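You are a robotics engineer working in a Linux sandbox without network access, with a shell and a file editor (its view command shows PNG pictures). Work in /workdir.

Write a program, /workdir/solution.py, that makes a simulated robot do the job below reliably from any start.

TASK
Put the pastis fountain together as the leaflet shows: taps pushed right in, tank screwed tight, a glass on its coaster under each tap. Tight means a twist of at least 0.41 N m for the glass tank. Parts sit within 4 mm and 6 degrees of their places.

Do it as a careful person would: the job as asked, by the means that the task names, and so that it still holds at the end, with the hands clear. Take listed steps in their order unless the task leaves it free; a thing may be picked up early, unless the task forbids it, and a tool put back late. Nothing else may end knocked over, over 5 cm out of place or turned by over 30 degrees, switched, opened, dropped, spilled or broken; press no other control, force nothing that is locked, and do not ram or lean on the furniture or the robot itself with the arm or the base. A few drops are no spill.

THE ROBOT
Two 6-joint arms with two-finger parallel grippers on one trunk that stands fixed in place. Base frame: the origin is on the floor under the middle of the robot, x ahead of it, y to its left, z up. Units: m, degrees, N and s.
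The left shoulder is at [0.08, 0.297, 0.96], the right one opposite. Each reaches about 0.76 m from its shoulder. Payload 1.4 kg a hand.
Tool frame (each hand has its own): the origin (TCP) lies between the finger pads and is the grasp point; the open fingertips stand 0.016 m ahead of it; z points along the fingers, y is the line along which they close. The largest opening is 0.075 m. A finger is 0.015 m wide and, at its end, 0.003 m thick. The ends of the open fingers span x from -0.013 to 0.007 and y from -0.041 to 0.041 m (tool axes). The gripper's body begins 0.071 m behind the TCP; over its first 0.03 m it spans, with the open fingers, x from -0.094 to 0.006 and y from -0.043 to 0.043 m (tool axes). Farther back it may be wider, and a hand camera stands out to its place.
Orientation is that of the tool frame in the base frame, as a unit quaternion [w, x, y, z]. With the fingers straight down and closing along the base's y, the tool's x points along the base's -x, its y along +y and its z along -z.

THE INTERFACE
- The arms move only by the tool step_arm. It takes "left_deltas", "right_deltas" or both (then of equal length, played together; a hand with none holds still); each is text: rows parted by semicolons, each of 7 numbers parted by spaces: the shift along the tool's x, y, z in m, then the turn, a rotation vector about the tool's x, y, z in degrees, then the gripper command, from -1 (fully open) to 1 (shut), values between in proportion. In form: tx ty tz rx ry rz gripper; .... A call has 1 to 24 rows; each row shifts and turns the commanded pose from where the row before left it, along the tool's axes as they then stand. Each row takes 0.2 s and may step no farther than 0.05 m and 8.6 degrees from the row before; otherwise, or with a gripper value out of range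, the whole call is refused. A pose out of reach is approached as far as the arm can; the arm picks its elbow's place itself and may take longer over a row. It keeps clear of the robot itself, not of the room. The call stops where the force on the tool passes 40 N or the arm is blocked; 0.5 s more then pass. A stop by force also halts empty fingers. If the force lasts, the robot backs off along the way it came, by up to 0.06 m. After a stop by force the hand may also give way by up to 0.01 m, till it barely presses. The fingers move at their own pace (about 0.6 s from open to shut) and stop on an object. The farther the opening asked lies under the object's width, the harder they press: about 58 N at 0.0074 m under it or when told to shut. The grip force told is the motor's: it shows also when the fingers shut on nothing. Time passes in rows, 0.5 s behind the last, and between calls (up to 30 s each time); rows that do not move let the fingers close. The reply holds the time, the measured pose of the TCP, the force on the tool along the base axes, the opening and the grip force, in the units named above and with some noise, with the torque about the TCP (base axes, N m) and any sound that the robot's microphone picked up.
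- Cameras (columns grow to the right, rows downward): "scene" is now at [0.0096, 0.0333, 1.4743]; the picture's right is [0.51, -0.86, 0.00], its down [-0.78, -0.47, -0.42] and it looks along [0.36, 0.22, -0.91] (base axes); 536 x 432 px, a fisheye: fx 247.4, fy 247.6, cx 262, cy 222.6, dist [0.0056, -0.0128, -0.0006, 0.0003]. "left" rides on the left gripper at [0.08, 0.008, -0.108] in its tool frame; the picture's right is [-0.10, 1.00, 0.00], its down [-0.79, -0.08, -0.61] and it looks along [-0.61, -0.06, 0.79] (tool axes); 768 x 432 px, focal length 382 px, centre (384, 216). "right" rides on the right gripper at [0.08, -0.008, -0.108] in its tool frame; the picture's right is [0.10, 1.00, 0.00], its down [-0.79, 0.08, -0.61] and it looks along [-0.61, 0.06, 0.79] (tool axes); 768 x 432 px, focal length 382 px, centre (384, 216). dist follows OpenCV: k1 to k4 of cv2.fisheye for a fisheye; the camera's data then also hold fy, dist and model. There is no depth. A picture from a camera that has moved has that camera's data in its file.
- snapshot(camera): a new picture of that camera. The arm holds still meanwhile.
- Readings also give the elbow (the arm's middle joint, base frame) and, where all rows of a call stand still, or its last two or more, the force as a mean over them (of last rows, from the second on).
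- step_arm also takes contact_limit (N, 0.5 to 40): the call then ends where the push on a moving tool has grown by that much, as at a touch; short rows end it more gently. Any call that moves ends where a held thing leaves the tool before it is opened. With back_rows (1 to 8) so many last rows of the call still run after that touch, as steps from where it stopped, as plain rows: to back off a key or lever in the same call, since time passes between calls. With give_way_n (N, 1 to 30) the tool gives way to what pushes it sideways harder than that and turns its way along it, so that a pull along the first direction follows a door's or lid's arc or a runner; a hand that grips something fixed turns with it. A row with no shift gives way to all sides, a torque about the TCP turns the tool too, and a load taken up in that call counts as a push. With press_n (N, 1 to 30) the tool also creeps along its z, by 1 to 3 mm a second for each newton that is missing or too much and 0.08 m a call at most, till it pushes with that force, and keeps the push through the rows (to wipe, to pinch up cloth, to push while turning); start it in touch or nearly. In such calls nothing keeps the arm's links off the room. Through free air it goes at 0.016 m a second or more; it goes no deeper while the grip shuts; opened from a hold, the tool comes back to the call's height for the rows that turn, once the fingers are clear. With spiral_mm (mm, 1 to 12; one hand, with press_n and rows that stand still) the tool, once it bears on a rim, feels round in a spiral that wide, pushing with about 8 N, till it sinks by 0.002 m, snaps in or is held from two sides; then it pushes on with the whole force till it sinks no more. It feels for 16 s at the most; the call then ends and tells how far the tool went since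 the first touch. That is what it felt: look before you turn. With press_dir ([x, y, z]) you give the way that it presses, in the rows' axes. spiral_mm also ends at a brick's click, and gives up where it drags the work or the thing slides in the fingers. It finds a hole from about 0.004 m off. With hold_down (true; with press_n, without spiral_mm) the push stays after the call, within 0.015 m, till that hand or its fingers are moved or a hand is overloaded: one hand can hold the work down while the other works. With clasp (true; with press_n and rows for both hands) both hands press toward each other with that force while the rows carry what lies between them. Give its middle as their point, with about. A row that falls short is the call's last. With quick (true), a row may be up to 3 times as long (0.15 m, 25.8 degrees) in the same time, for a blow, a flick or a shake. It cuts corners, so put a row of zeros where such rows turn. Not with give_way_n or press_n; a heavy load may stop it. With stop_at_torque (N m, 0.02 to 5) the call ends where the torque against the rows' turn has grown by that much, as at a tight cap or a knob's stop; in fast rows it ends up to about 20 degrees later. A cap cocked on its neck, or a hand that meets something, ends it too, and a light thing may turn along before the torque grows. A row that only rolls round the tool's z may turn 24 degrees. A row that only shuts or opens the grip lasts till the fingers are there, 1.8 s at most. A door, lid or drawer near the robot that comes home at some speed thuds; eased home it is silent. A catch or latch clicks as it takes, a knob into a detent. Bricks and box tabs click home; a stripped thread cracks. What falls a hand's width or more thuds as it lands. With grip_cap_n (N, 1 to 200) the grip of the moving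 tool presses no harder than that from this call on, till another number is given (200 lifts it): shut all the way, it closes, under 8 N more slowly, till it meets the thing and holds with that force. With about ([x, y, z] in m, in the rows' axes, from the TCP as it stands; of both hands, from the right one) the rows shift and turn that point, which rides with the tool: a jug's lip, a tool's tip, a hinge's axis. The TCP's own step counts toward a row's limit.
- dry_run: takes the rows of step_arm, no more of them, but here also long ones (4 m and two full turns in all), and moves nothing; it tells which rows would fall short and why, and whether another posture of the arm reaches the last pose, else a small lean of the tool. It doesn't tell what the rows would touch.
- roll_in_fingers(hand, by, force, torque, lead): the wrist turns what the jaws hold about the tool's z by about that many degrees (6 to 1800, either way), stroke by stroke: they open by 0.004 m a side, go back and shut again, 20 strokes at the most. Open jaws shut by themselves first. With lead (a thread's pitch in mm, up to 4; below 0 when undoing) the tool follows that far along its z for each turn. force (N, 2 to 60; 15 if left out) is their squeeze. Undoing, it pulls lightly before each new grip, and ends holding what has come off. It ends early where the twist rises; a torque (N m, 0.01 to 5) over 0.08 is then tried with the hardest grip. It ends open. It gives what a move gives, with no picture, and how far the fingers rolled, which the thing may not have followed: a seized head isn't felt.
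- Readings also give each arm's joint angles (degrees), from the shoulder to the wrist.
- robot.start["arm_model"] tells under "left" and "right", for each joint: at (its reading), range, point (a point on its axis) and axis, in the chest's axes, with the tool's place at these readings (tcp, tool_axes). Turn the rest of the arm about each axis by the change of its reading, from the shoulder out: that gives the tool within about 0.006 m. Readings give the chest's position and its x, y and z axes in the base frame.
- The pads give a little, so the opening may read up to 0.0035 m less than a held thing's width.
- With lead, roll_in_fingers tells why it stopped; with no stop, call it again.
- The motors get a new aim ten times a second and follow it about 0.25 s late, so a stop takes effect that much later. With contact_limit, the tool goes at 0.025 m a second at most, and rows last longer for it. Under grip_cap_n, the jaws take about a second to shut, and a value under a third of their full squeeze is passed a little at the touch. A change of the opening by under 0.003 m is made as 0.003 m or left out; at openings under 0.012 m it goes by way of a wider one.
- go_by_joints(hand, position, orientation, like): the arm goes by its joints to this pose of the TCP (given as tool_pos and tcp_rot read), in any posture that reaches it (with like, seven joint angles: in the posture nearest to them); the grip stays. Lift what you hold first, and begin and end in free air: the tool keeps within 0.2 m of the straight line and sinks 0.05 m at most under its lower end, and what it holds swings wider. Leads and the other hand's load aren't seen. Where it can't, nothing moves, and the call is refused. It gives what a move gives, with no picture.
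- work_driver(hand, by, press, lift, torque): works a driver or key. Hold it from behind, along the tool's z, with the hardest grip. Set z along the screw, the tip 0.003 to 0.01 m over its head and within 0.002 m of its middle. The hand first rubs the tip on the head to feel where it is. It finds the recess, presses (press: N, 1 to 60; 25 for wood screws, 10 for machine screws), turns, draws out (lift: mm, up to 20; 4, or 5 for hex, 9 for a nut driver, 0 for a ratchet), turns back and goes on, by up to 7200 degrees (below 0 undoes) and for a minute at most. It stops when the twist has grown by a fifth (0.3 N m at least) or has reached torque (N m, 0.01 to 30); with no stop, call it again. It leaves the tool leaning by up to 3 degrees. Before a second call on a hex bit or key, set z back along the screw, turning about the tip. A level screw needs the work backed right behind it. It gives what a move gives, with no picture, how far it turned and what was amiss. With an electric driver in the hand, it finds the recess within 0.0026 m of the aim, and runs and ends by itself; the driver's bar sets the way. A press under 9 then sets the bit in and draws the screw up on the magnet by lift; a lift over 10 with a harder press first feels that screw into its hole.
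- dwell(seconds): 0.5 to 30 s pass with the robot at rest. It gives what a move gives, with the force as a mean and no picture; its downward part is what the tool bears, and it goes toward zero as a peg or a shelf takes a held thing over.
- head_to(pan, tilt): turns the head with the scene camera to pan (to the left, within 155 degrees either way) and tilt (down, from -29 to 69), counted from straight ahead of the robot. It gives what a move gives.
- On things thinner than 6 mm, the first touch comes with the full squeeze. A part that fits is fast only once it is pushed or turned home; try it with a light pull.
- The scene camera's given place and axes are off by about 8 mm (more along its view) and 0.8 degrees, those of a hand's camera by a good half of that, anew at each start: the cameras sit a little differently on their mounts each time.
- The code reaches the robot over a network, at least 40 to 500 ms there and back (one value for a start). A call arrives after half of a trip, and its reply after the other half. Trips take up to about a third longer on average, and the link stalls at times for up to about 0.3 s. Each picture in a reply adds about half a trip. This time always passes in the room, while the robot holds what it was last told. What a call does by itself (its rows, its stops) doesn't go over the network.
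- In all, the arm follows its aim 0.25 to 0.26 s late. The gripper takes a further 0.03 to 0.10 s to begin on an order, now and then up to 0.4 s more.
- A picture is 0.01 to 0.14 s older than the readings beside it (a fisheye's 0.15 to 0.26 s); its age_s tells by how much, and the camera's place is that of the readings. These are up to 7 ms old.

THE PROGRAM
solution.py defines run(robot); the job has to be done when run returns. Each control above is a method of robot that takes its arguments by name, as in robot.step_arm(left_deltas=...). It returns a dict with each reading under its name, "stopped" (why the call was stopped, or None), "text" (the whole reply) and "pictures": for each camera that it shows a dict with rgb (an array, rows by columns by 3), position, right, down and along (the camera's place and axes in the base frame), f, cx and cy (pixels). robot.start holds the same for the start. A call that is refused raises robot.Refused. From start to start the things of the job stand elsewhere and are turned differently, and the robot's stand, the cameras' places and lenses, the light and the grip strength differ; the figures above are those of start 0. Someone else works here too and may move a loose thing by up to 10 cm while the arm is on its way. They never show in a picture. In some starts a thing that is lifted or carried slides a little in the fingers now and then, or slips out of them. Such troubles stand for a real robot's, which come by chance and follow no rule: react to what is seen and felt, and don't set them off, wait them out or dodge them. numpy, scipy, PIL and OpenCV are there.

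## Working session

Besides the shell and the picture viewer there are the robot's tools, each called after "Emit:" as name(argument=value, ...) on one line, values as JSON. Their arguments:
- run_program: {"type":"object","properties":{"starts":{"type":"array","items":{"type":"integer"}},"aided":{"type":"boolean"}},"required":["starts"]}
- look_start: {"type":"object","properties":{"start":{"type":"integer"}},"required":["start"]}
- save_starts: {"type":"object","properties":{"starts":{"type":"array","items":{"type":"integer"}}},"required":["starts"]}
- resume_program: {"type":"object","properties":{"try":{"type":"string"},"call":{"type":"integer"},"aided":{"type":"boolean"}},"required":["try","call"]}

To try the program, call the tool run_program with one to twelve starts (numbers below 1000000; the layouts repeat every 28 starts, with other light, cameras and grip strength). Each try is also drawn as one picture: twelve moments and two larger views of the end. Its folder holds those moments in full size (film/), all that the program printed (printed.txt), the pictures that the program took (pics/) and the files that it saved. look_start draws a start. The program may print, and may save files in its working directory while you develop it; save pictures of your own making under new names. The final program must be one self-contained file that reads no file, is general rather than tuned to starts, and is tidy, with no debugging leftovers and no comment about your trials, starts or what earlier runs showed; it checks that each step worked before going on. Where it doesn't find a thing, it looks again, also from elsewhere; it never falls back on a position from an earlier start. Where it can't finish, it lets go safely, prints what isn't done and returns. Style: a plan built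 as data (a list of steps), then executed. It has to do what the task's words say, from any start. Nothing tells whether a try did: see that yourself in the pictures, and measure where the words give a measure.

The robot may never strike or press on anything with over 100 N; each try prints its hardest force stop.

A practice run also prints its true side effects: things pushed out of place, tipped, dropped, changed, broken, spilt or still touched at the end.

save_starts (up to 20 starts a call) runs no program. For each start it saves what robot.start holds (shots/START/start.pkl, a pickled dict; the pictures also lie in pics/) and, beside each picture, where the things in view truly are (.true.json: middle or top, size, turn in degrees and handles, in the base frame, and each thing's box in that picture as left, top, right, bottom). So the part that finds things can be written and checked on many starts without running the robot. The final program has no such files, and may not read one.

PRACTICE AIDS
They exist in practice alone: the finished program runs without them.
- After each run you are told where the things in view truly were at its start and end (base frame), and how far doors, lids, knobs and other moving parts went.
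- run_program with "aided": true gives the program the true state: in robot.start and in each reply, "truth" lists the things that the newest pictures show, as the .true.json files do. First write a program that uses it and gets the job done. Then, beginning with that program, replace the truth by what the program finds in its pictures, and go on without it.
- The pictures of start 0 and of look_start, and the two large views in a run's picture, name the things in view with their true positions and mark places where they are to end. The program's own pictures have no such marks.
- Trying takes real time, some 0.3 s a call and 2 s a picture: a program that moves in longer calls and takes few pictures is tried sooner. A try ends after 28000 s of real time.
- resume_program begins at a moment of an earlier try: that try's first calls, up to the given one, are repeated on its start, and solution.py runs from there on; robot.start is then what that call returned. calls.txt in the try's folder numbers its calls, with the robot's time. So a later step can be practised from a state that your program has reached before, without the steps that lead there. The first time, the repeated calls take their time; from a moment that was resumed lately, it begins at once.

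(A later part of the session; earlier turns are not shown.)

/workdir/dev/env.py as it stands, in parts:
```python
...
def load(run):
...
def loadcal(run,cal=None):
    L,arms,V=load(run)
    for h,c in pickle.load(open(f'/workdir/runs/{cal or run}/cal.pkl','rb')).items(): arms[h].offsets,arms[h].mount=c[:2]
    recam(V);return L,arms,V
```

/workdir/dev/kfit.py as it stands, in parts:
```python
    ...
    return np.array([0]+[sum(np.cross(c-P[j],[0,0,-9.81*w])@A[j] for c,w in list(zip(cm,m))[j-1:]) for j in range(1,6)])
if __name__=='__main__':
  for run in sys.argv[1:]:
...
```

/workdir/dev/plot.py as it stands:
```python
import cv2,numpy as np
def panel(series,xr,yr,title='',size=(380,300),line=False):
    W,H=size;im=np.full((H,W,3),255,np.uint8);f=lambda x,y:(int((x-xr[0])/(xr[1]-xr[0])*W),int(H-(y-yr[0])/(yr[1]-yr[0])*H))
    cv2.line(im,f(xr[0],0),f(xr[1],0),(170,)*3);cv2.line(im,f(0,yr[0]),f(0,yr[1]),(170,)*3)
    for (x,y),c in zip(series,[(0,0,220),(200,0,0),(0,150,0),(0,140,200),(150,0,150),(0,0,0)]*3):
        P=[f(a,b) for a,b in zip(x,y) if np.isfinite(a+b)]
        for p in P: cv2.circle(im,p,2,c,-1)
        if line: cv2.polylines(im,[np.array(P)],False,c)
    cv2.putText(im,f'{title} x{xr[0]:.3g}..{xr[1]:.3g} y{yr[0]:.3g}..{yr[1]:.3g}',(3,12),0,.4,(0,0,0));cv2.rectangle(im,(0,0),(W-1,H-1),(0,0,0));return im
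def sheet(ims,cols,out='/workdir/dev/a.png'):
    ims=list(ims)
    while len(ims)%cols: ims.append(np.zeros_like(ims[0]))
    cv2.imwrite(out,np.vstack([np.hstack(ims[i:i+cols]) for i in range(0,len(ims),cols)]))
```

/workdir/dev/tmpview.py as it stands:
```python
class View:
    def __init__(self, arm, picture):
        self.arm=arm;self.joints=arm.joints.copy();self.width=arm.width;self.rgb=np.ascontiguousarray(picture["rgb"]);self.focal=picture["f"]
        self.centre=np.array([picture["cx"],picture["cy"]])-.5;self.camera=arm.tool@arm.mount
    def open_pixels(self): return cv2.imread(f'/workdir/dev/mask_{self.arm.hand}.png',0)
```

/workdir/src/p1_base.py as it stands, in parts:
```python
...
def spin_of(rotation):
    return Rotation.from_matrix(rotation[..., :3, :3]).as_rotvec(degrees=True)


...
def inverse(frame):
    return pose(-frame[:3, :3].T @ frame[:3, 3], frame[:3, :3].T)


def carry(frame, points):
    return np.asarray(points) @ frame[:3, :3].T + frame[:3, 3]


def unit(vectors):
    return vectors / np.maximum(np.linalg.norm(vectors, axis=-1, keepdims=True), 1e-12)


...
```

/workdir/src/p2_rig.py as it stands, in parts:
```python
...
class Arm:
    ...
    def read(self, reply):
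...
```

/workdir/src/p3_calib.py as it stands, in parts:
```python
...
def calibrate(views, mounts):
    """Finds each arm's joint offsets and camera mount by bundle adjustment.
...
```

View /workdir/dev/a.png

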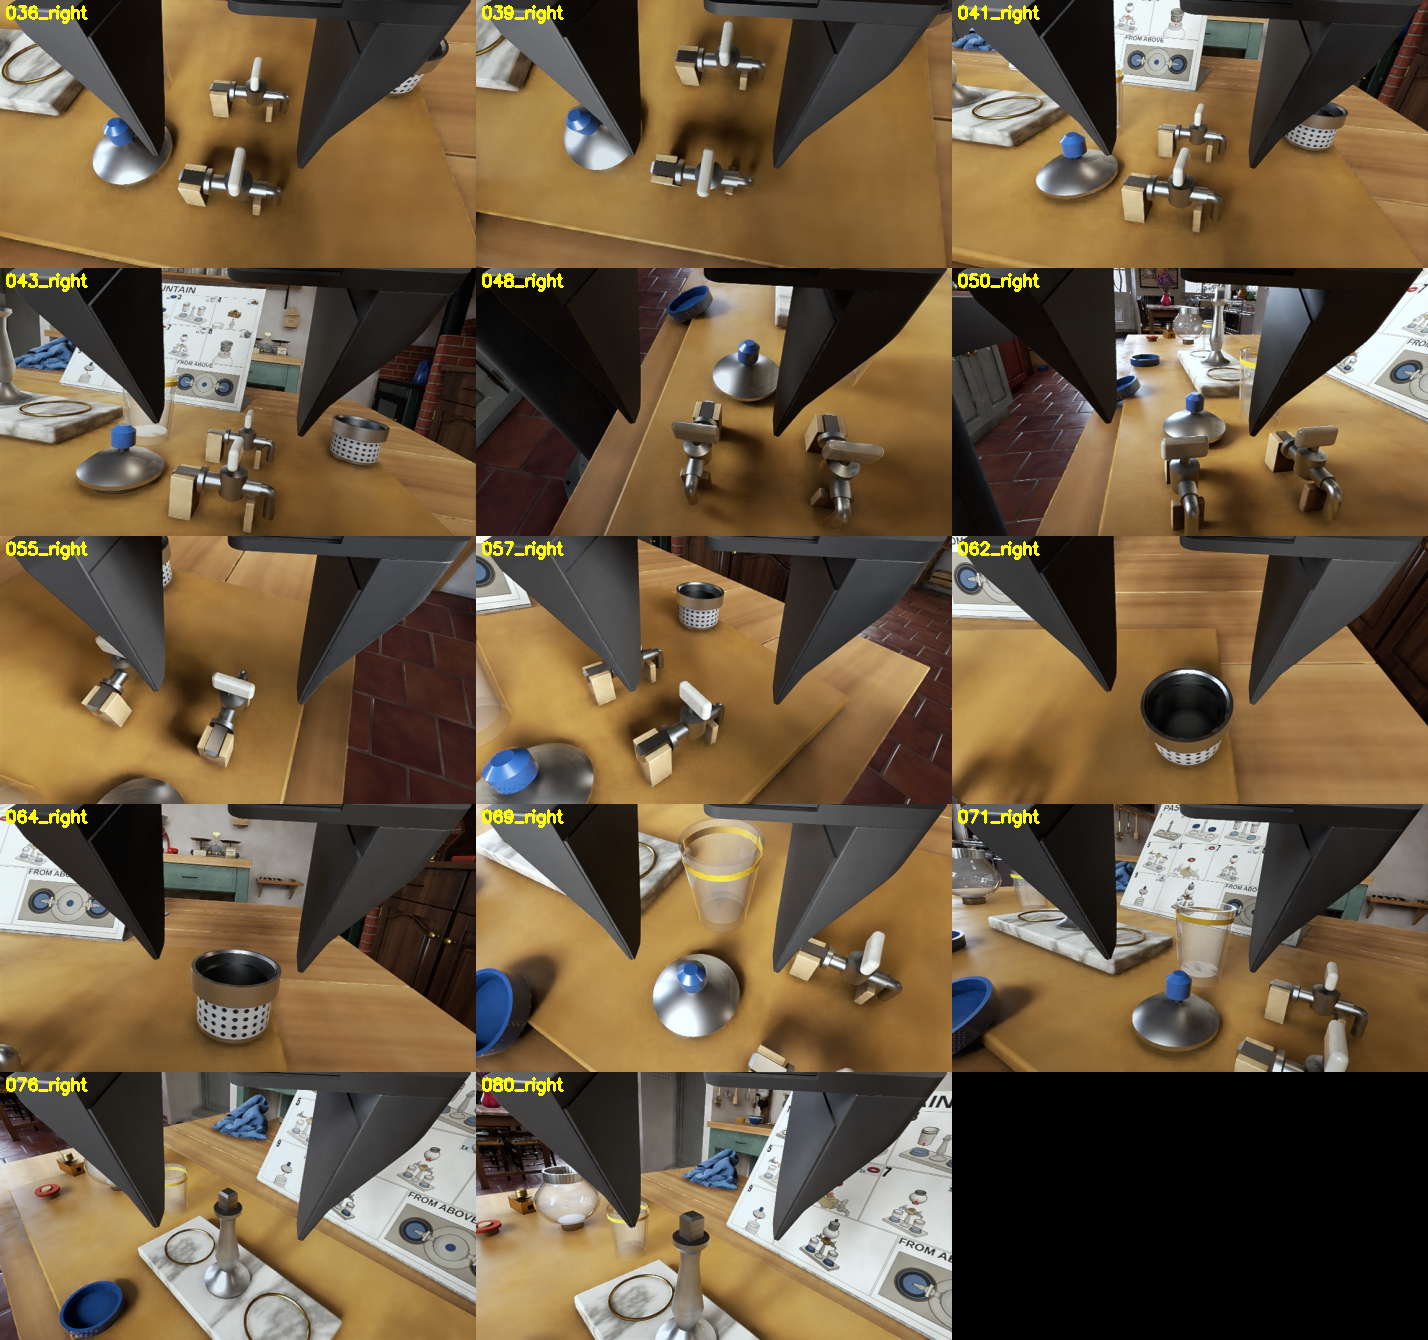

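View /workdir/dev/b.png

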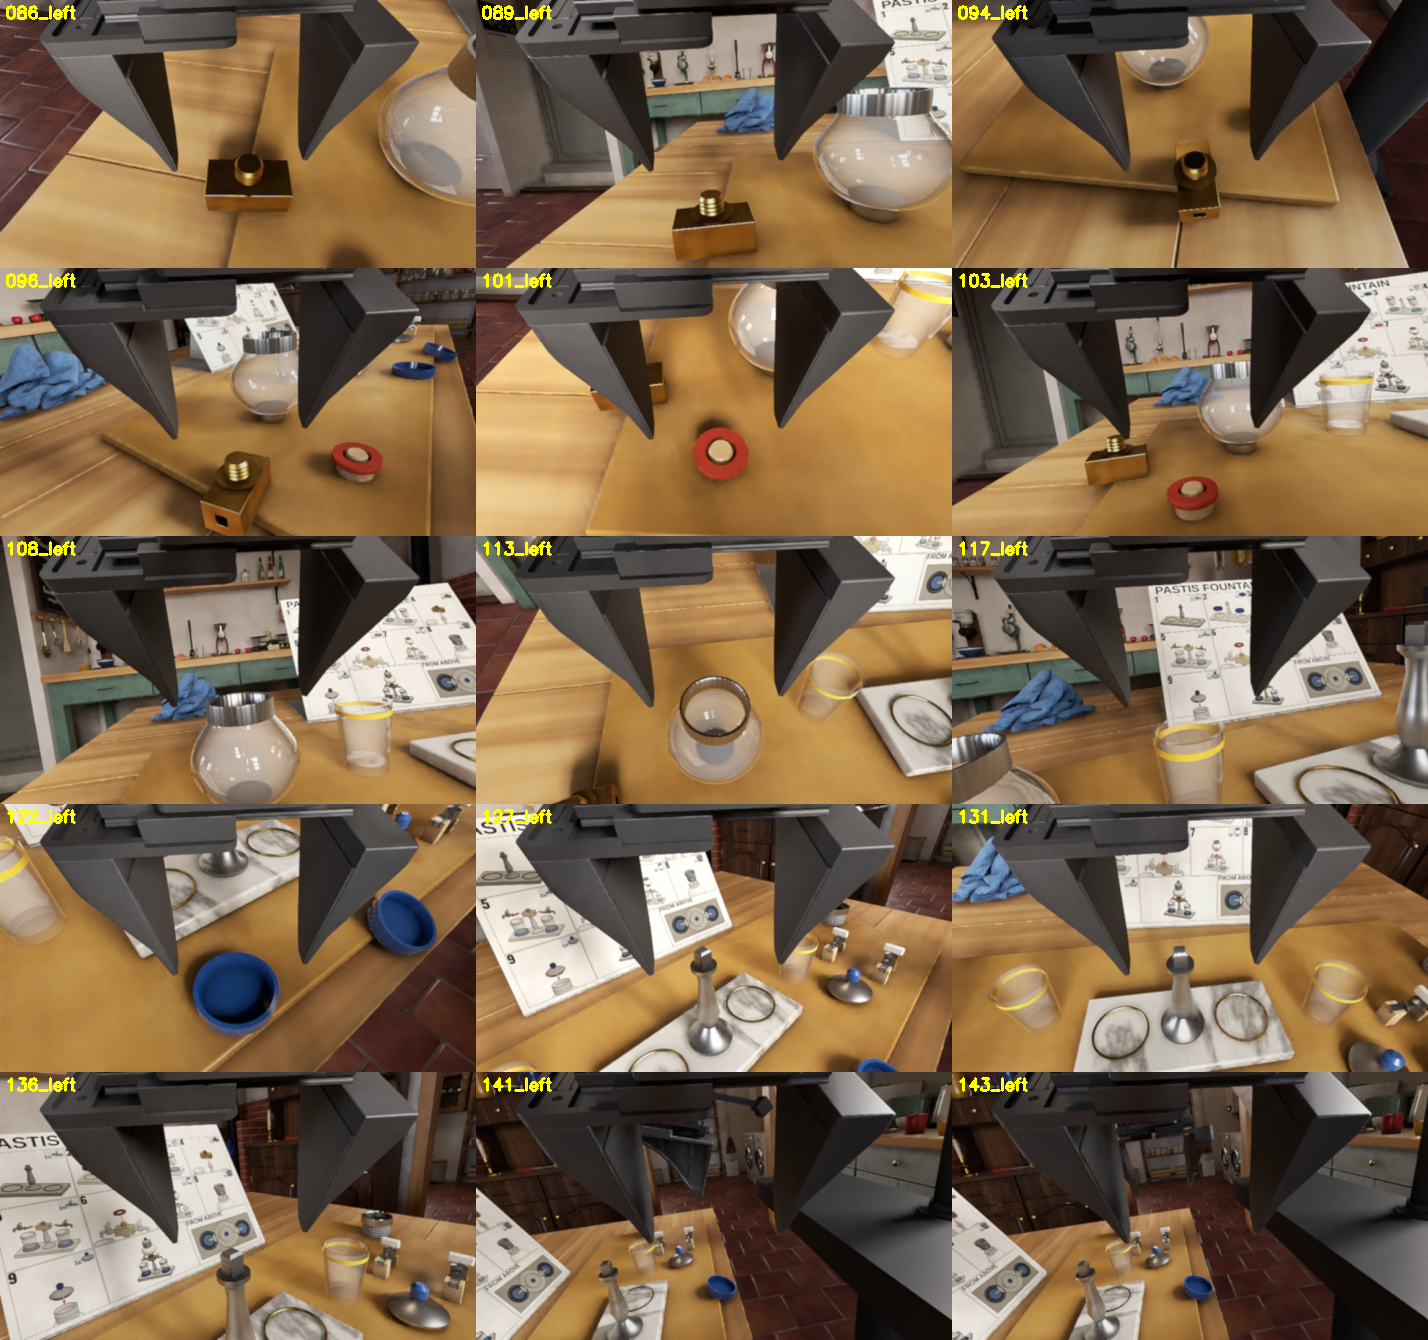

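```bash
cd /workdir && git init -q 2>/dev/null; cat > dev/t3.py <<'E'
exec(open('/workdir/dev/env.py').read())
L,arms,V=loadcal('005_start23','008_start23')
for v in V: print(v.index,v.arm.hand,v.camera[:3,3],v.camera[:3,2],v.width, v.truth is not None)
import json
T={}
for f in glob.glob('/workdir/shots/23/pics/*.true.json'):
    for t in json.load(open(f))['things']: T[(t['name'],tuple(t['centre']))]=t
for t in T.values(): print(t['name'],t['centre'],t['size'],t['yaw'],t['tilt'],t['foot_top_z'])
E
python dev/t3.py; cat dev/tab.py | head -30; tail -30 runs/005_start23/printed.txt | cut -c1-250
```

```text
32 right [ 0.33 -0.29  0.9 ] [ 0.56  0.11 -0.82] 0.0751 True
34 right [ 0.38 -0.3   0.91] [ 0.24  0.11 -0.96] 0.0751 True
36 right [ 0.27 -0.29  0.87] [ 0.87  0.09 -0.48] 0.0751 True
38 right [ 0.25 -0.29  0.85] [ 0.98  0.08 -0.21] 0.0751 True
42 right [ 0.41 -0.35  0.9 ] [-0.12  0.63 -0.77] 0.0751 True
44 right [ 0.36 -0.39  0.86] [ 0.21  0.9  -0.39] 0.0751 True
48 right [ 0.37 -0.21  0.91] [ 0.12 -0.54 -0.83] 0.0751 True
50 right [ 0.32 -0.21  0.89] [ 0.52 -0.59 -0.62] 0.0751 True
54 right [ 0.43 -0.4   0.9 ] [ 0.7  -0.02 -0.71] 0.0751 True
56 right [ 0.38 -0.39  0.85] [ 0.95 -0.08 -0.31] 0.0751 True
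60 right [ 0.37 -0.24  0.9 ] [ 0.49  0.29 -0.82] 0.0751 True
62 right [ 0.29 -0.26  0.85] [ 0.86  0.4  -0.31] 0.0751 True
66 right [ 0.38 -0.11  0.99] [ 0.6   0.54 -0.59] 0.0751 True
70 right [ 0.4  -0.1   0.95] [ 0.71  0.6  -0.37] 0.0751 True
75 left [0.4  0.44 0.9 ] [ 0.63  0.11 -0.77] 0.0751 True
77 left [0.33 0.42 0.86] [ 0.97  0.13 -0.21] 0.0751 True
81 left [0.47 0.53 0.92] [ 0.08 -0.59 -0.8 ] 0.0751 True
83 left [0.4  0.55 0.88] [ 0.55 -0.74 -0.4 ] 0.0751 True
87 left [0.34 0.38 0.9 ] [ 0.64  0.   -0.76] 0.0748 True
89 left [0.26 0.36 0.85] [ 0.98  0.04 -0.17] 0.0751 True
93 left [0.32 0.34 0.88] [ 0.99 -0.13 -0.09] 0.0751 True
97 left [0.42 0.33 1.01] [ 0.62 -0.11 -0.78] 0.0751 True
101 left [0.39 0.23 0.89] [ 0.94 -0.29 -0.16] 0.0751 True
105 left [0.32 0.14 0.9 ] [ 0.49 -0.41 -0.77] 0.0751 True
109 left [0.36 0.12 1.  ] [ 0.63 -0.59 -0.51] 0.0751 True
113 left [0.35 0.02 1.02] [ 0.74 -0.14 -0.65] 0.0751 True
117 left [0.38 0.11 0.96] [ 0.71 -0.65 -0.28] 0.0751 True
121 left [0.37 0.31 1.04] [-0.1  -0.94 -0.32] 0.0751 True
123 left [0.37 0.31 1.04] [-0.1  -0.94 -0.32] 0.0751 True
fountain foot [0.502, 0.025, 0.811] [0.236, 0.104, 0.139] -90.0 0 [0.742, 0.881]
blue coaster [0.38, 0.102, 0.749] [0.058, 0.058, 0.014] -75.0 0 [0.742, 0.756]
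blue coaster [0.345, -0.056, 0.747] [0.058, 0.058, 0.014] 171.0 22 [0.728, 0.765]
pastis glass [0.544, 0.202, 0.779] [0.056, 0.056, 0.074] 41.0 0 [0.742, 0.816]
pastis glass [0.502, -0.157, 0.779] [0.056, 0.056, 0.074] -90.0 0 [0.742, 0.816]
tap block [0.462, 0.462, 0.762] [0.056, 0.031, 0.04] -78.0 0 [0.742, 0.782]
little tap [0.402, -0.26, 0.771] [0.065, 0.026, 0.044] -90.0 0 [0.749, 0.793]
little tap [0.482, -0.26, 0.771] [0.065, 0.026, 0.044] -90.0 0 [0.749, 0.793]
rubber seal [0.402, 0.385, 0.754] [0.037, 0.037, 0.005] -90.0 0 [0.752, 0.757]
ice sieve [0.542, -0.383, 0.763] [0.057, 0.057, 0.043] -36.0 0 [0.742, 0.785]
fountain lid [0.425, -0.178, 0.763] [0.059, 0.059, 0.042] 73.0 0 [0.742, 0.784]
glass tank [0.507, 0.335, 0.792] [0.094, 0.094, 0.1] -90.0 0 [0.742, 0.842]
yellow parts board [0.517, 0.025, 0.749] [0.88, 0.33, 0.039] -90.0 0 [0.73, 0.769]
import json,glob,pickle,numpy as np
for s in range(28):
    th={}
    L=[]
    for c in ['scene','left','right']:
        for t in json.load(open(f'shots/{s}/pics/000_{c}.true.json'))['things']:
            k=(t['name'],tuple(t['centre']))
            if k not in th: th[k]=t
    d=pickle.load(open(f'shots/{s}/start.pkl','rb'))
    print('==',s,d['left_tool_pos'],d['right_tool_pos'],d['head pan, tilt'])
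    print('  '+' | '.join(f"{t['name'].split()[-1]} {t['centre'][0]:.3f},{t['centre'][1]:.3f},{t['foot_top_z'][0]:.3f} y{t['yaw']:.0f}"+(f" T{t['tilt']}" if t['tilt'] else '') for t in th.values()))
    if s in(0,1,2,3,4,5): print('   ',[(t['name'],t['size']) for t in th.values()])
82 move left [0.4524 0.4681 0.8312] err [ -1.0464  -3.7662 -11.3591] [ 0.11  1.63 -1.22] F [1.7, 0.7, -0.7] None m46
   cam z 0.8846898790636314 tcp z 0.831159135454912
86 move left [0.4045 0.3851 0.7868] err [3.1096 0.8039 6.7492] [ 0.04 -0.46  0.21] F [-0.5, 2.2, 4.3] None m45
   cam z 0.8947507545568125 tcp z 0.7867507545568125
88 move left [0.3807 0.3783 0.8215] err [-1.5777 -1.676  -9.4125] [ 0.06  1.39 -0.23] F [4.7, 1.1, -0.8] None m26
   cam z 0.8482417107431948 tcp z 0.8215125181003449
92 move left [0.4354 0.3356 0.8507] err [7.8427 0.3562 7.4452] [ 0.09 -0.69 -0.21] F [1.1, 0.9, 1.6] None m36
   cam z 0.8704537701096806 tcp z 0.8506547802364572
96 move left [0.4913 0.3364 0.9019] err [-3.0513 -1.1295 -0.871 ] [ 0.    0.8  -0.23] F [-8.3, 0.3, -1.3] None m8
   cam z 1.0098710337731083 tcp z 0.9018710337731083
100 move left [0.5006 0.2086 0.846 ] err [ 2.4132 -1.5385  9.237 ] [-0.28 -1.36  0.05] F [2.8, -0.1, 1.3] None m59
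   cam z 0.8772728058862507 tcp z 0.8459630148043242
104 move left [0.378  0.1033 0.7905] err [ 2.8875 -1.4104  3.9148] [-0.17 -0.19  0.09] F [-1.4, 1.0, 1.1] None m41
   cam z 0.8984851767166132 tcp z 0.7904851767166132
skip [0.4777 0.0456 0.9485] -99
108 move left [0.4431 0.0694 0.9215] err [-0.818  -1.7137  2.9291] [-0.1  -0.02 -0.01] F [6.0, -3.7, 2.3] None m37
   cam z 0.9955961072324763 tcp z 0.9214709156536517
skip [0.4998 0.0527 0.9394] -99
112 move left [0.4505 0.0276 0.9324] err [ 0.1949 -1.1082 -1.7247] [-0.09  0.13 -0.24] F [-0.5, -0.2, 0.9] None m6
   cam z 1.0248921268503317 tcp z 0.9324247437383677
skip [0.4835 0.0214 0.9507] -99
skip [0.5081 0.0253 0.9714] -99
116 move left [0.4772 0.0422 0.9139] err [-0.5894  0.8134 -2.1149] [0.16 0.44 0.1 ] F [5.1, -2.9, 0.5] None m60
   cam z 0.9564972280072476 tcp z 0.9139149221321201
skip [0.5057 0.0217 0.9143] -99
118 move left [0.36 0.16 0.97] err [ 5.2 -1.6  4.3] [-0.72 -1.21 -1.04] F [1.5, -0.9, -0.3] None m35
119 move right [ 0.36 -0.02  0.97] err [-1.  -3.1 -0.4] [0.15 0.42 0.49] F [-3.4, -5.6, -3.7] None m23
120 move left [0.36 0.2  0.99] err [-7.4  5.  -1.4] [0.59 0.29 0.93] F [-4.0, -2.0, -2.0] None m17
   cam z 1.0325823058751273 tcp z 0.99
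122 move right [ 0.36 -0.02  0.97] err [8.2 4.8 1. ] [ 1.78 -2.11 -1.13] F [2.1, 1.4, 1.1] None m-0
```

```bash
cd /workdir && cat > dev/t4.py <<'E'
exec(open('/workdir/dev/env.py').read())
L,arms,V=loadcal('005_start23','008_start23');VI={v.index:v for v in V}
def rect(v,c,hw,z0,z1,s,ax=None):
    c=np.array(c);d=c-v.camera[:3,3];a=unit(np.array([d[1],-d[0],0])) if ax is None else np.array(ax,float)
    u=np.arange(-hw,hw,1/s);z=np.arange(z1,z0,-1/s)
    P=c+(u[None,:,None]*a+z[:,None,None]*UP)/1000
    q=carry(inverse(v.camera),P);px=(q[...,:2]/q[...,2:]*v.focal+v.centre).astype(np.float32)
    im=cv2.remap(v.rgb,px[...,0],px[...,1],cv2.INTER_CUBIC)[...,::-1].copy()
    im=(255*(im/255.)**.75).astype(np.uint8)
    for x in range(-(hw//10)*10,hw,10):
        cv2.putText(im,str(x),(int((x+hw)*s)-6,10),0,.35,(0,255,255))
        for y in range(-(-z0//10)*10,z1,10): cv2.circle(im,(int((x+hw)*s),int((z1-y)*s)),1,(0,255,0),-1)
    for y in range(-(-z0//10)*10,z1,10): cv2.putText(im,str(y),(0,int((z1-y)*s)+4),0,.35,(0,255,255))
    cv2.putText(im,'el %.0f'%np.degrees(np.arcsin(-unit(d)[2])),(20,im.shape[0]-5),0,.4,(255,255,255))
    return im
def tile(ims,W=1500):
    rows=[[]]
    for i in ims:
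        if sum(j.shape[1] for j in rows[-1])+i.shape[1]>W: rows.append([])
        rows[-1].append(i)
    out=[]
    for r in rows:
        h=max(i.shape[0] for i in r);o=np.hstack([cv2.copyMakeBorder(i,0,h-i.shape[0],0,0,0) for i in r]);out.append(cv2.copyMakeBorder(o,0,0,0,W-o.shape[1],0))
    cv2.imwrite('/workdir/dev/a.png',np.vstack(out))
if __name__=='__main__':
  tile([rect(VI[38],(.402,-.26,.742),42,-8,58,8,(0,-1,0)),rect(VI[32],(.402,-.26,.742),42,-8,58,8,(0,-1,0)),
      rect(VI[62],(.425,-.178,.742),36,-15,50,6),rect(VI[56],(.542,-.383,.742),36,-15,60,6),rect(VI[77],(.462,.462,.742),40,-12,48,7),
      rect(VI[89],(.402,.385,.742),26,-12,28,7),rect(VI[62],(.502,-.157,.742),36,-12,86,4),rect(VI[93],(.507,.335,.742),55,-12,112,3.5),rect(VI[70],(.502,.025,.742),25,60,148,5)])
E
python dev/t4.py
```

```text
(no output)
```

View /workdir/dev/a.png

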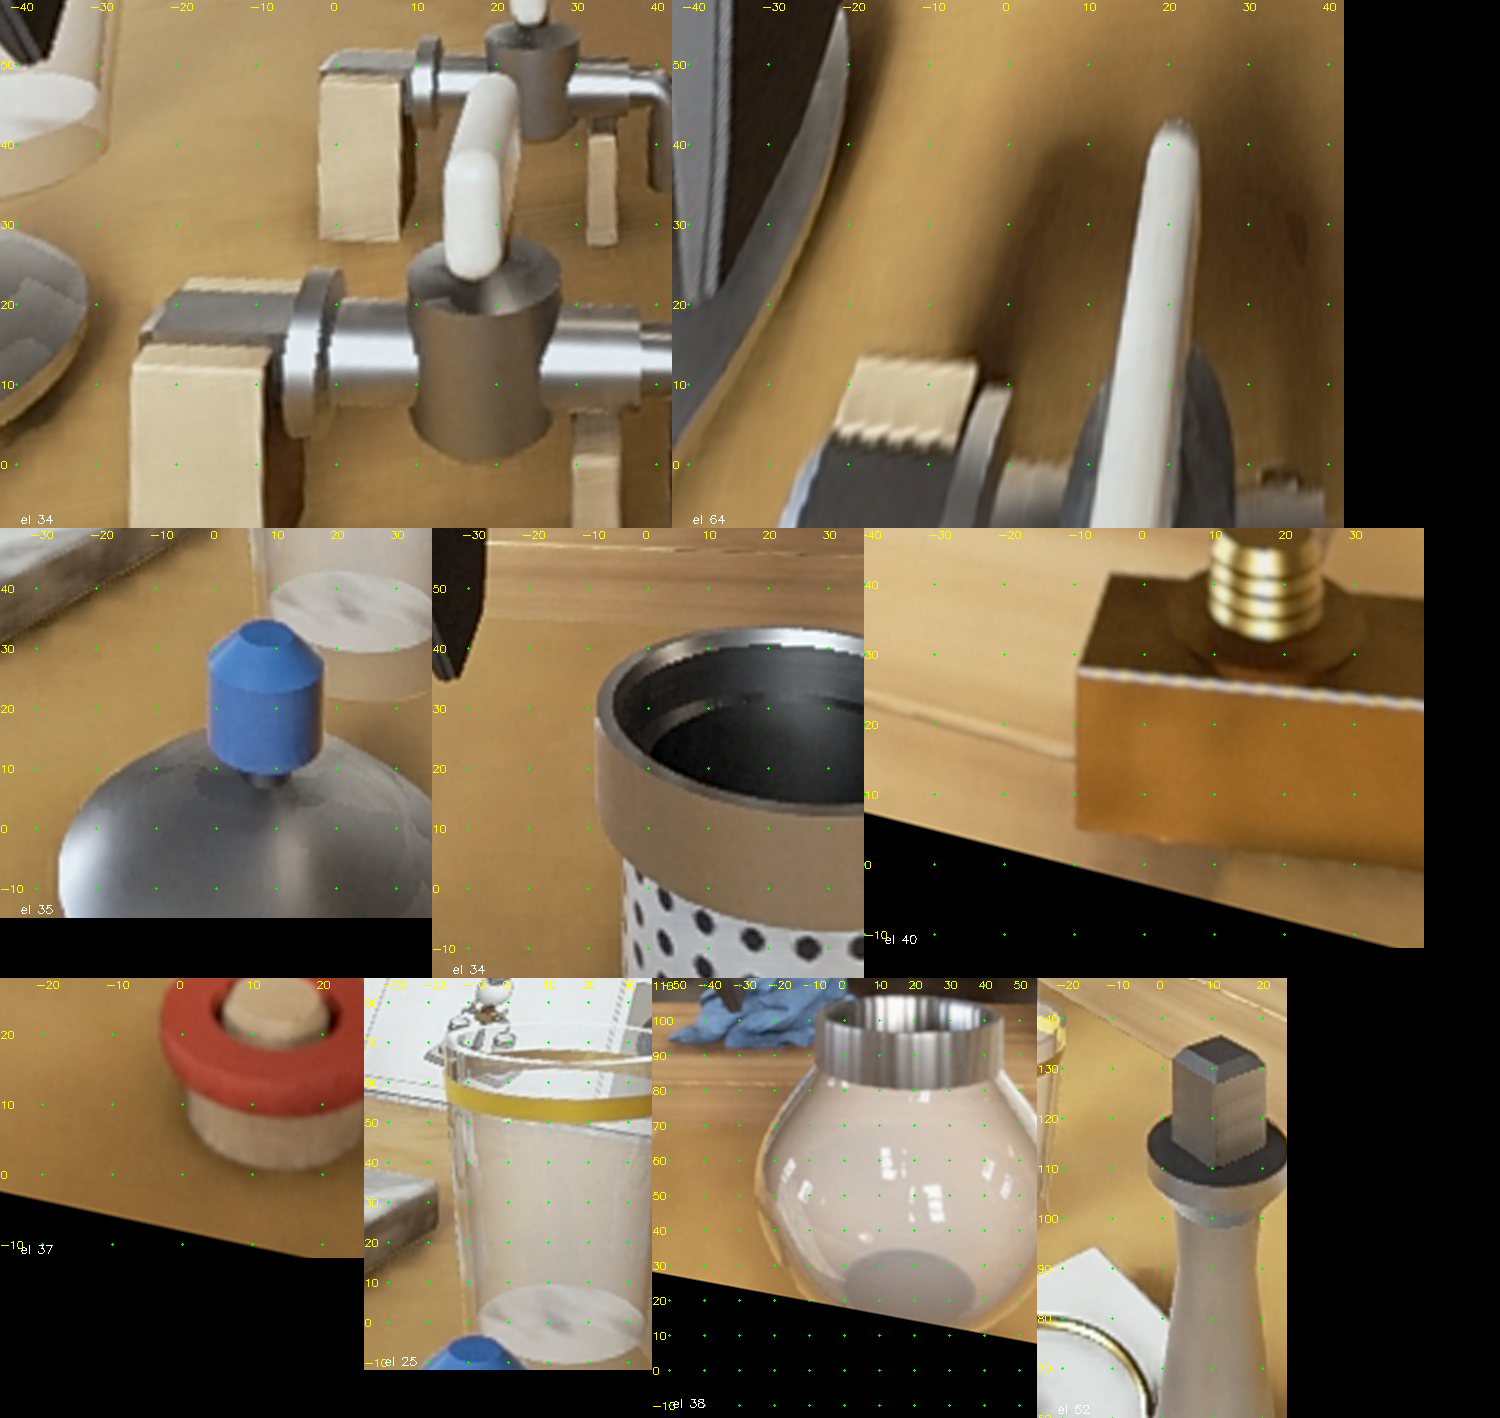

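```bash
cd /workdir && cat > dev/t5.py <<'E'
exec(open('/workdir/dev/env.py').read())
L,arms,V=load('005_start23');V=V[:-2]
pr=(np.zeros(6),np.diag(np.array([.003,.003,.005,.3,.3,.3])**-2))
print(calibrate(V,{h:pr for h in HANDS}))
c=pickle.load(open('/workdir/runs/008_start23/cal.pkl','rb'))
for h,a in arms.items():
    e=inverse(a.given_mount)@a.mount;print(h,a.offsets,e[:3,3]*1000,spin_of(e));e=inverse(c[h][2])@c[h][1];print('   008',c[h][0],e[:3,3]*1000,spin_of(e))
    print(a.given_mount[:3,3]*1000,c[h][2][:3,3]*1000)
pickle.dump({h:(a.offsets,a.mount,a.given_mount) for h,a in arms.items()},open('/workdir/runs/005_start23/cal.pkl','wb'))
pickle.dump([v.camera for v in V],open('/workdir/runs/005_start23/cams.pkl','wb'))
for v in V[:3]: print(v.given[:3,3],v.camera[:3,3],v.joints)
E
python dev/t5.py
```

```text
[0.19 0.37 0.42 0.26 0.18 0.32 0.   0.   0.   0.14 0.23 0.26 0.24 0.42 0.47 0.35 0.26 0.34 0.   0.   0.   0.23 0.26 0.27]
left [ 3.28 -0.2   0.66 -2.66  0.15 -2.34] [1.41 4.39 2.17] [ 0.4  -0.27 -0.23]
   008 [ 2.49  0.25 -0.65 -2.01 -0.03 -2.32] [0.49 4.21 1.45] [ 0.51 -0.13 -0.1 ]
[  79.32    8.62 -107.71] [  79.32    8.62 -107.71]
right [-3.39 -0.49  2.31  2.52 -1.44 -4.26] [-3.69 -1.87 14.16] [-0.22 -0.16 -0.06]
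   008 [-3.45  0.26  0.98  2.5  -2.51 -5.05] [-3.94  1.61 12.53] [ 0.38 -0.43 -0.27]
[  79.47   -8.04 -106.28] [  79.47   -8.04 -106.28]
[ 0.33 -0.27  0.91] [ 0.32 -0.29  0.9 ] [ 6.18 36.1  98.   45.   90.01  5.8 ]
[ 0.38 -0.27  0.92] [ 0.37 -0.3   0.91] [ 5.14 58.33 66.88 74.45 88.83  4.89]
[ 0.27 -0.27  0.88] [ 0.26 -0.29  0.87] [  7.26  10.72 134.3    6.99  93.12   6.5 ]
```

```bash
cd /workdir && cat > dev/t6.py <<'E'
exec(open('/workdir/dev/env.py').read())
L,arms,V=loadcal('005_start23')
print(L[0][2]['chest position'],L[0][2]['chest axes'])
for t in V[0].truth: print(t)
ims=[]
for k in (0,3,8,14,18,22):
    v=V[k];im=v.rgb[...,::-1].copy()
    for t in v.truth:
        for cam,col in ((v.camera,(0,255,0)),(v.given,(0,0,255))):
            q=carry(inverse(cam),t['centre']);p=q[:2]/q[2]*v.focal+v.centre;cv2.circle(im,tuple(p.astype(int).tolist()),4,col,-1)
        if 'box' in t: cv2.rectangle(im,t['box'][:2],t['box'][2:],(255,0,255))
    ims.append(im[::-1,::-1])
cv2.imwrite('dev/a.png',np.vstack([np.hstack(ims[i:i+2]) for i in (0,2,4)]))
E
python dev/t6.py
```

```text
[0.0, 0.0001, 0.9601] [[1.0, 0.0, 0.0], [0.0, 1.0, 0.0], [0.0, 0.0, 1.0]]
{'name': 'fountain foot', 'centre': [0.502, 0.025, 0.811], 'size': [0.236, 0.104, 0.139], 'yaw': -90.0, 'tilt': 0, 'foot_top_z': [0.742, 0.881]}
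{'name': 'blue coaster', 'centre': [0.38, 0.102, 0.749], 'size': [0.058, 0.058, 0.014], 'yaw': -75.0, 'tilt': 0, 'foot_top_z': [0.742, 0.756]}
{'name': 'blue coaster', 'centre': [0.345, -0.056, 0.747], 'size': [0.058, 0.058, 0.014], 'yaw': 171.0, 'tilt': 22, 'foot_top_z': [0.728, 0.765]}
{'name': 'pastis glass', 'centre': [0.544, 0.202, 0.779], 'size': [0.056, 0.056, 0.074], 'yaw': 41.0, 'tilt': 0, 'foot_top_z': [0.742, 0.816]}
{'name': 'pastis glass', 'centre': [0.502, -0.157, 0.779], 'size': [0.056, 0.056, 0.074], 'yaw': -90.0, 'tilt': 0, 'foot_top_z': [0.742, 0.816]}
{'name': 'tap block', 'centre': [0.462, 0.462, 0.762], 'size': [0.056, 0.031, 0.04], 'yaw': -78.0, 'tilt': 0, 'foot_top_z': [0.742, 0.782]}
{'name': 'little tap', 'centre': [0.402, -0.26, 0.771], 'size': [0.065, 0.026, 0.044], 'yaw': -90.0, 'tilt': 0, 'foot_top_z': [0.749, 0.793]}
{'name': 'little tap', 'centre': [0.482, -0.26, 0.771], 'size': [0.065, 0.026, 0.044], 'yaw': -90.0, 'tilt': 0, 'foot_top_z': [0.749, 0.793]}
{'name': 'rubber seal', 'centre': [0.402, 0.385, 0.754], 'size': [0.037, 0.037, 0.005], 'yaw': -90.0, 'tilt': 0, 'foot_top_z': [0.752, 0.757]}
{'name': 'ice sieve', 'centre': [0.542, -0.383, 0.763], 'size': [0.057, 0.057, 0.043], 'yaw': -36.0, 'tilt': 0, 'foot_top_z': [0.742, 0.785]}
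{'name': 'fountain lid', 'centre': [0.425, -0.178, 0.763], 'size': [0.059, 0.059, 0.042], 'yaw': 73.0, 'tilt': 0, 'foot_top_z': [0.742, 0.784]}
{'name': 'glass tank', 'centre': [0.507, 0.335, 0.792], 'size': [0.094, 0.094, 0.1], 'yaw': -90.0, 'tilt': 0, 'foot_top_z': [0.742, 0.842]}
{'name': 'yellow parts board', 'centre': [0.517, 0.025, 0.749], 'size': [0.88, 0.33, 0.039], 'yaw': -90.0, 'tilt': 0, 'foot_top_z': [0.73, 0.769]}
```

View /workdir/dev/a.png

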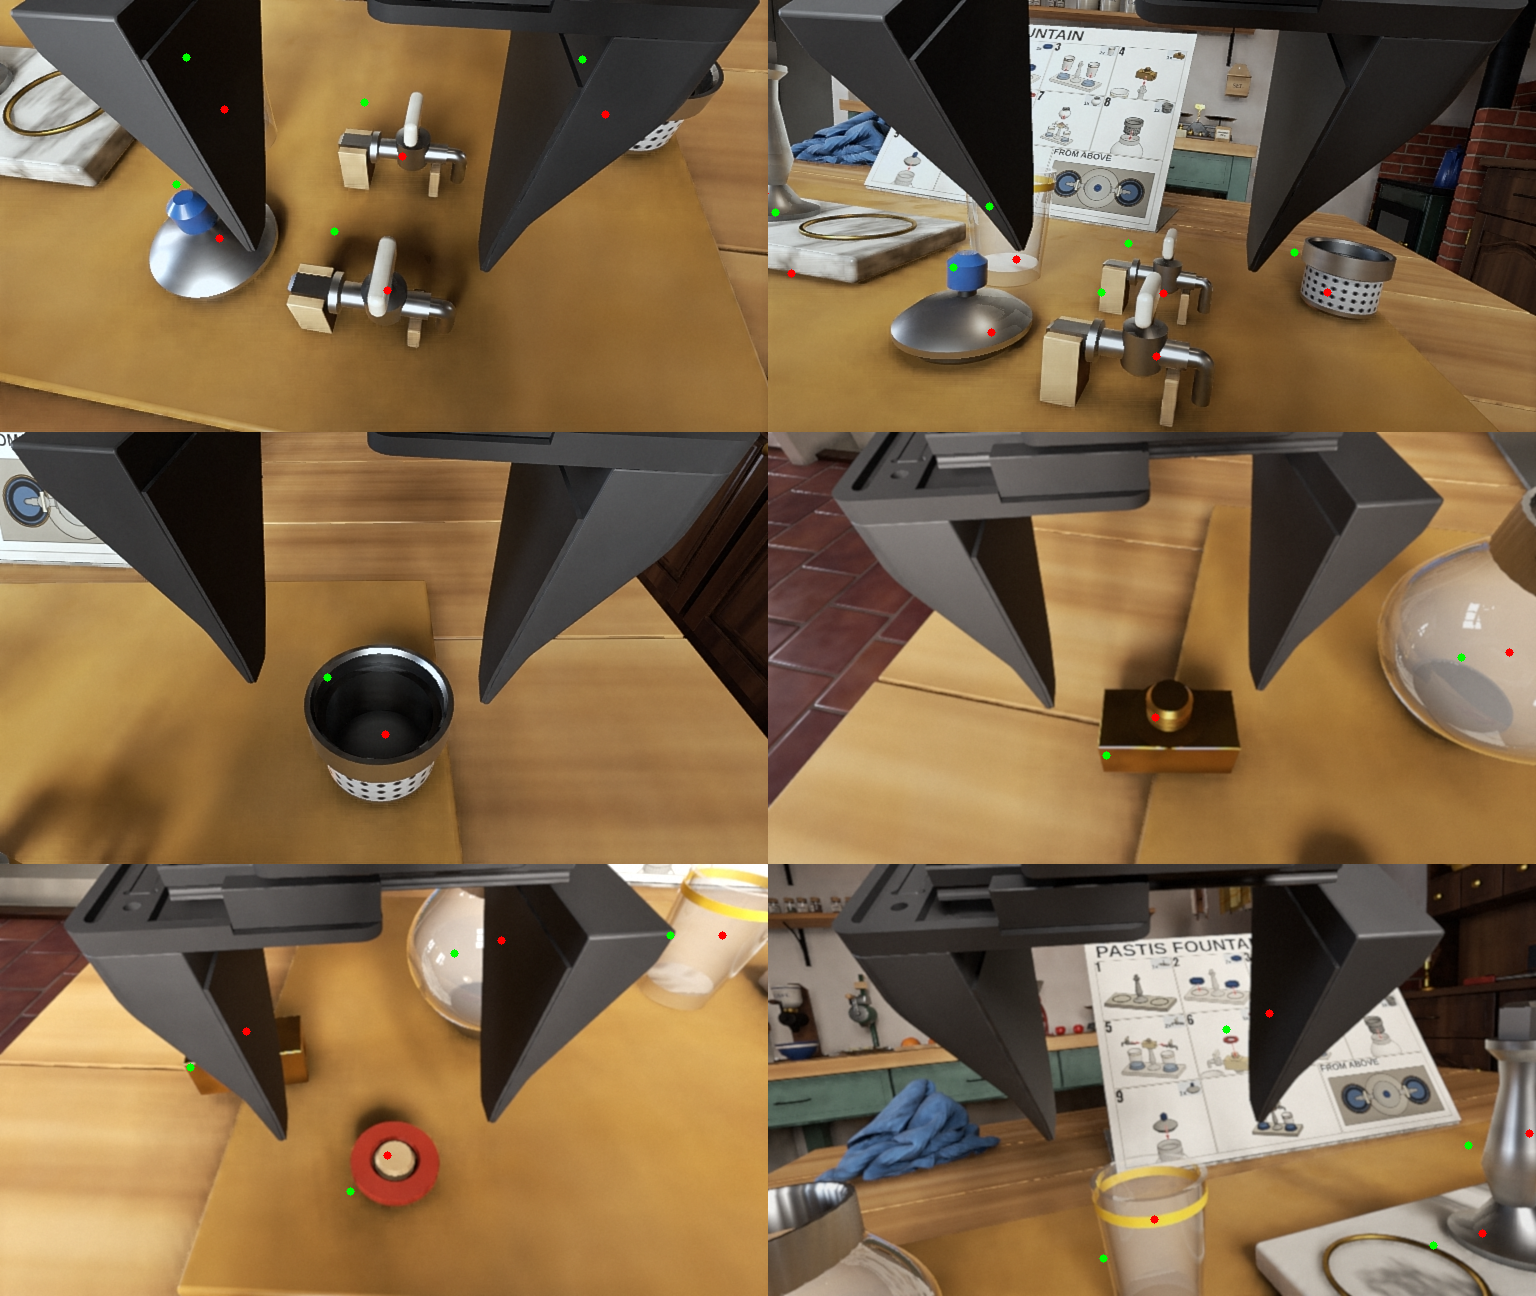

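```bash
cd /workdir && cat dev/kfit.py | head -70; python - <<'E'
import pickle
d=pickle.load(open('/workdir/shots/23/start.pkl','rb'))
print(d['arm_model'])
print(d['text'][:1500])
E
```

```text
import sys;sys.path.insert(0,'/workdir/dev')
from lib0 import *
from scipy.optimize import least_squares
PT=np.array([[.06,0,0],[.08,0,0],[.08,0,.264],[.325,0,.324],[.399,0,.324],[.434,0,.324]])
def axes(h,q):
    s=1 if h=='left' else -1
    A=np.array([[0,0,-s],[0,1,0],[0,1,0],[0,1,0],[0,0,s],[-s,0,0.]]);R=np.eye(3);t=np.array([0,.3*s,.96]);Ps=[];As=[]
    for p,a,d in zip(PT,A,q-[0,0,90,0,90,0]):
        p=R@p+t;a=R@a;Ps.append(p);As.append(a);Ri=Rot.from_rotvec(a*np.radians(d)).as_matrix();R=Ri@R;t=Ri@(t-p)+p
    return np.array(Ps),np.array(As),T(R@np.array([[0,0,1],[0,1,0],[-1,0,0.]]),R@[.5653,0,.28]+t)
def X6(x): return T(Rot.from_rotvec(x[:3],degrees=True).as_matrix(),x[3:]/1000)
def grav(h,q):
    P,A,M=axes(h,q);cm=[(P[1]+P[2])/2,(P[2]+P[3])/2,P[3]*.5+P[4]*.5,P[4],M[:3,3]-.044*M[:3,0]-.1*M[:3,2]];m=[1.4,1,.45,.4,.7]
    return np.array([0]+[sum(np.cross(c-P[j],[0,0,-9.81*w])@A[j] for c,w in list(zip(cm,m))[j-1:]) for j in range(1,6)])
if __name__=='__main__':
  for run in sys.argv[1:]:
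    V,X,K=pickle.load(open(f'/workdir/runs/{run}/sfm.pkl','rb'));V=[v for v in V if v['nobs']>50]
    for v in V:
        v['q']=ik(v['h'],v['tool']);v['g']=grav(v['h'],v['q']);v['ct']=np.linalg.inv(v['tool'])@v['C']
    for use in (0,1):
      def res(x,full=False):
        G=X6(x[:6]);o=[]
        for v in V:
            y=x[7:25] if v['h']=='left' else x[25:43]
            C=axes(v['h'],v['q']+y[:6]+use*y[12:18]*v['g'])[2]@v['ct']@X6(y[6:12])
            Ct=v['Ct'].copy();Ct[:3,3]=(Ct[:3,3]-[.4,0,.9])*(1+x[6]/100);Ct=G@Ct;Ct[:3,3]+=[.4,0,.9]
            o.append(np.r_[Rot.from_matrix(Ct[:3,:3]@C[:3,:3].T).as_rotvec(degrees=True),(Ct-C)[:3,3]*1000])
        o=np.array(o)
        if full: return o
        return np.r_[(o*[3,3,3,1,1,1]).ravel(),x[:7]/30,np.tile([.3]*6+[2]*3+[.3]*3+[.3]*6,2)*x[7:]]
      x=least_squares(res,np.zeros(43)).x;o=res(x,True)
      print(run,use,'gauge',x[:7].round(1));
      for h,y in(('left',x[7:25]),('right',x[25:])):
        m=np.array([v['h']==h for v in V]);print('  ',h,'off',y[:6].round(1),'cam',y[6:12].round(1),'sag',y[12:].round(2),'rms',o[m].std(0).round(2))
    pickle.dump((V,x,o),open(f'/workdir/runs/{run}/kfit.pkl','wb'))
    # residuals in joint space
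    for v,e in list(zip(V,o))[:26]:
        P,A,M=axes(v['h'],v['q']);J=np.r_[A.T,np.cross(A,v['C'][:3,3]-P).T*np.radians(1000)]
        print(v['i'],v['h'][0],v['q'].round(),np.linalg.solve(J,e).round(1),v['g'].round(1))
{'left': {'at': [-25.12, 5.49, 0.0, 101.58, 72.71, 90.68, -24.85], 'range': [[-148.0, 173.0], [-88.0, 118.0], [0.0, 0.0], [2.0, 175.0], [-88.0, 88.0], [2.0, 178.0], [-118.0, 118.0]], 'point': [[0.06, 0.3, -0.0409], [0.0781, 0.3085, 0.0], [0.0781, 0.3085, 0.0], [0.101, 0.3192, 0.2628], [0.329, 0.4261, 0.2482], [0.365, 0.443, 0.1744], [0.3292, 0.4267, 0.1389]], 'axis': [[0.0, 0.0, -1.0], [-0.4246, 0.9054, 0.0], [0.0, 0.0, 0.0], [-0.4246, 0.9054, 0.0], [-0.4246, 0.9054, 0.0], [0.9054, 0.4246, 0.0038], [0.0016, -0.0124, 0.9999]], 'slides': [False, False, False, False, False, False, False], 'tcp': [0.2849, 0.4281, 0.008], 'tool_axes': [[-1.0, -0.0049, 0.0015], [-0.0049, 0.9999, 0.0124], [-0.0016, 0.0124, -0.9999]]}, 'right': {'at': [16.82, 14.41, 0.0, 90.98, 74.12, 89.58, 16.79], 'range': [[-148.0, 173.0], [-88.0, 118.0], [0.0, 0.0], [2.0, 175.0], [-88.0, 88.0], [2.0, 178.0], [-118.0, 118.0]], 'point': [[0.06, -0.3, -0.0409], [0.0791, -0.2942, 0.0], [0.0791, -0.2942, 0.0], [0.142, -0.2752, 0.2557], [0.3834, -0.2022, 0.2485], [0.4218, -0.1906, 0.1749], [0.3842, -0.2017, 0.1392]], 'axis': [[0.0, 0.0, 1.0], [-0.2894, 0.9572, 0.0], [0.0, 0.0, 0.0], [-0.2894, 0.9572, 0.0], [-0.2894, 0.9572, 0.0], [-0.9572, -0.2894, -0.0086], [0.0062, 0.0095, -0.9999]], 'slides': [False, False, False, False, False, False, False], 'tcp': [0.341, -0.2005, 0.008], 'tool_axes': [[-1.0, -0.0005, -0.0062], [-0.0005, 1.0, 0.0095], [0.0062, 0.0095, -0.9999]]}}
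clock: 0.0
left_tool_pos: [0.2849, 0.428, 0.9679]
left_tcp_rot: [-0.001, -0.003, 1.0, 0.006]
left_force: [0.3, -0.6, 0.2]
left_wrist_torque: [0.02, -0.01, -0.01]
left_gripper_width: 0.0751
left_finger_force: 0.0
left_joint angles: [-25.1, 5.5, 0.0, 101.6, 72.7, 90.7, -24.8]
left_elbow: [0.101, 0.319, 1.2228]
right_tool_pos: [0.3409, -0.2006, 0.9681]
right_tcp_rot: [0.003, 0.0, 1.0, 0.005]
right_force: [-0.1, -0.8, -1.0]
right_wrist_torque: [-0.02, 0.04, 0.03]
right_gripper_width: 0.0751
right_finger_force: 0.1
right_joint angles: [16.8, 14.4, 0.0, 91.0, 74.1, 89.6, 16.8]
right_elbow: [0.1421, -0.275, 1.216]
chest position: [0.0, 0.0001, 0.9601]
chest axes: [[1.0, 0.0, 0.0], [0.0, 1.0, 0.0], [0.0, 0.0, 1.0]]
head pan, tilt: [16.0, 62.1]
```

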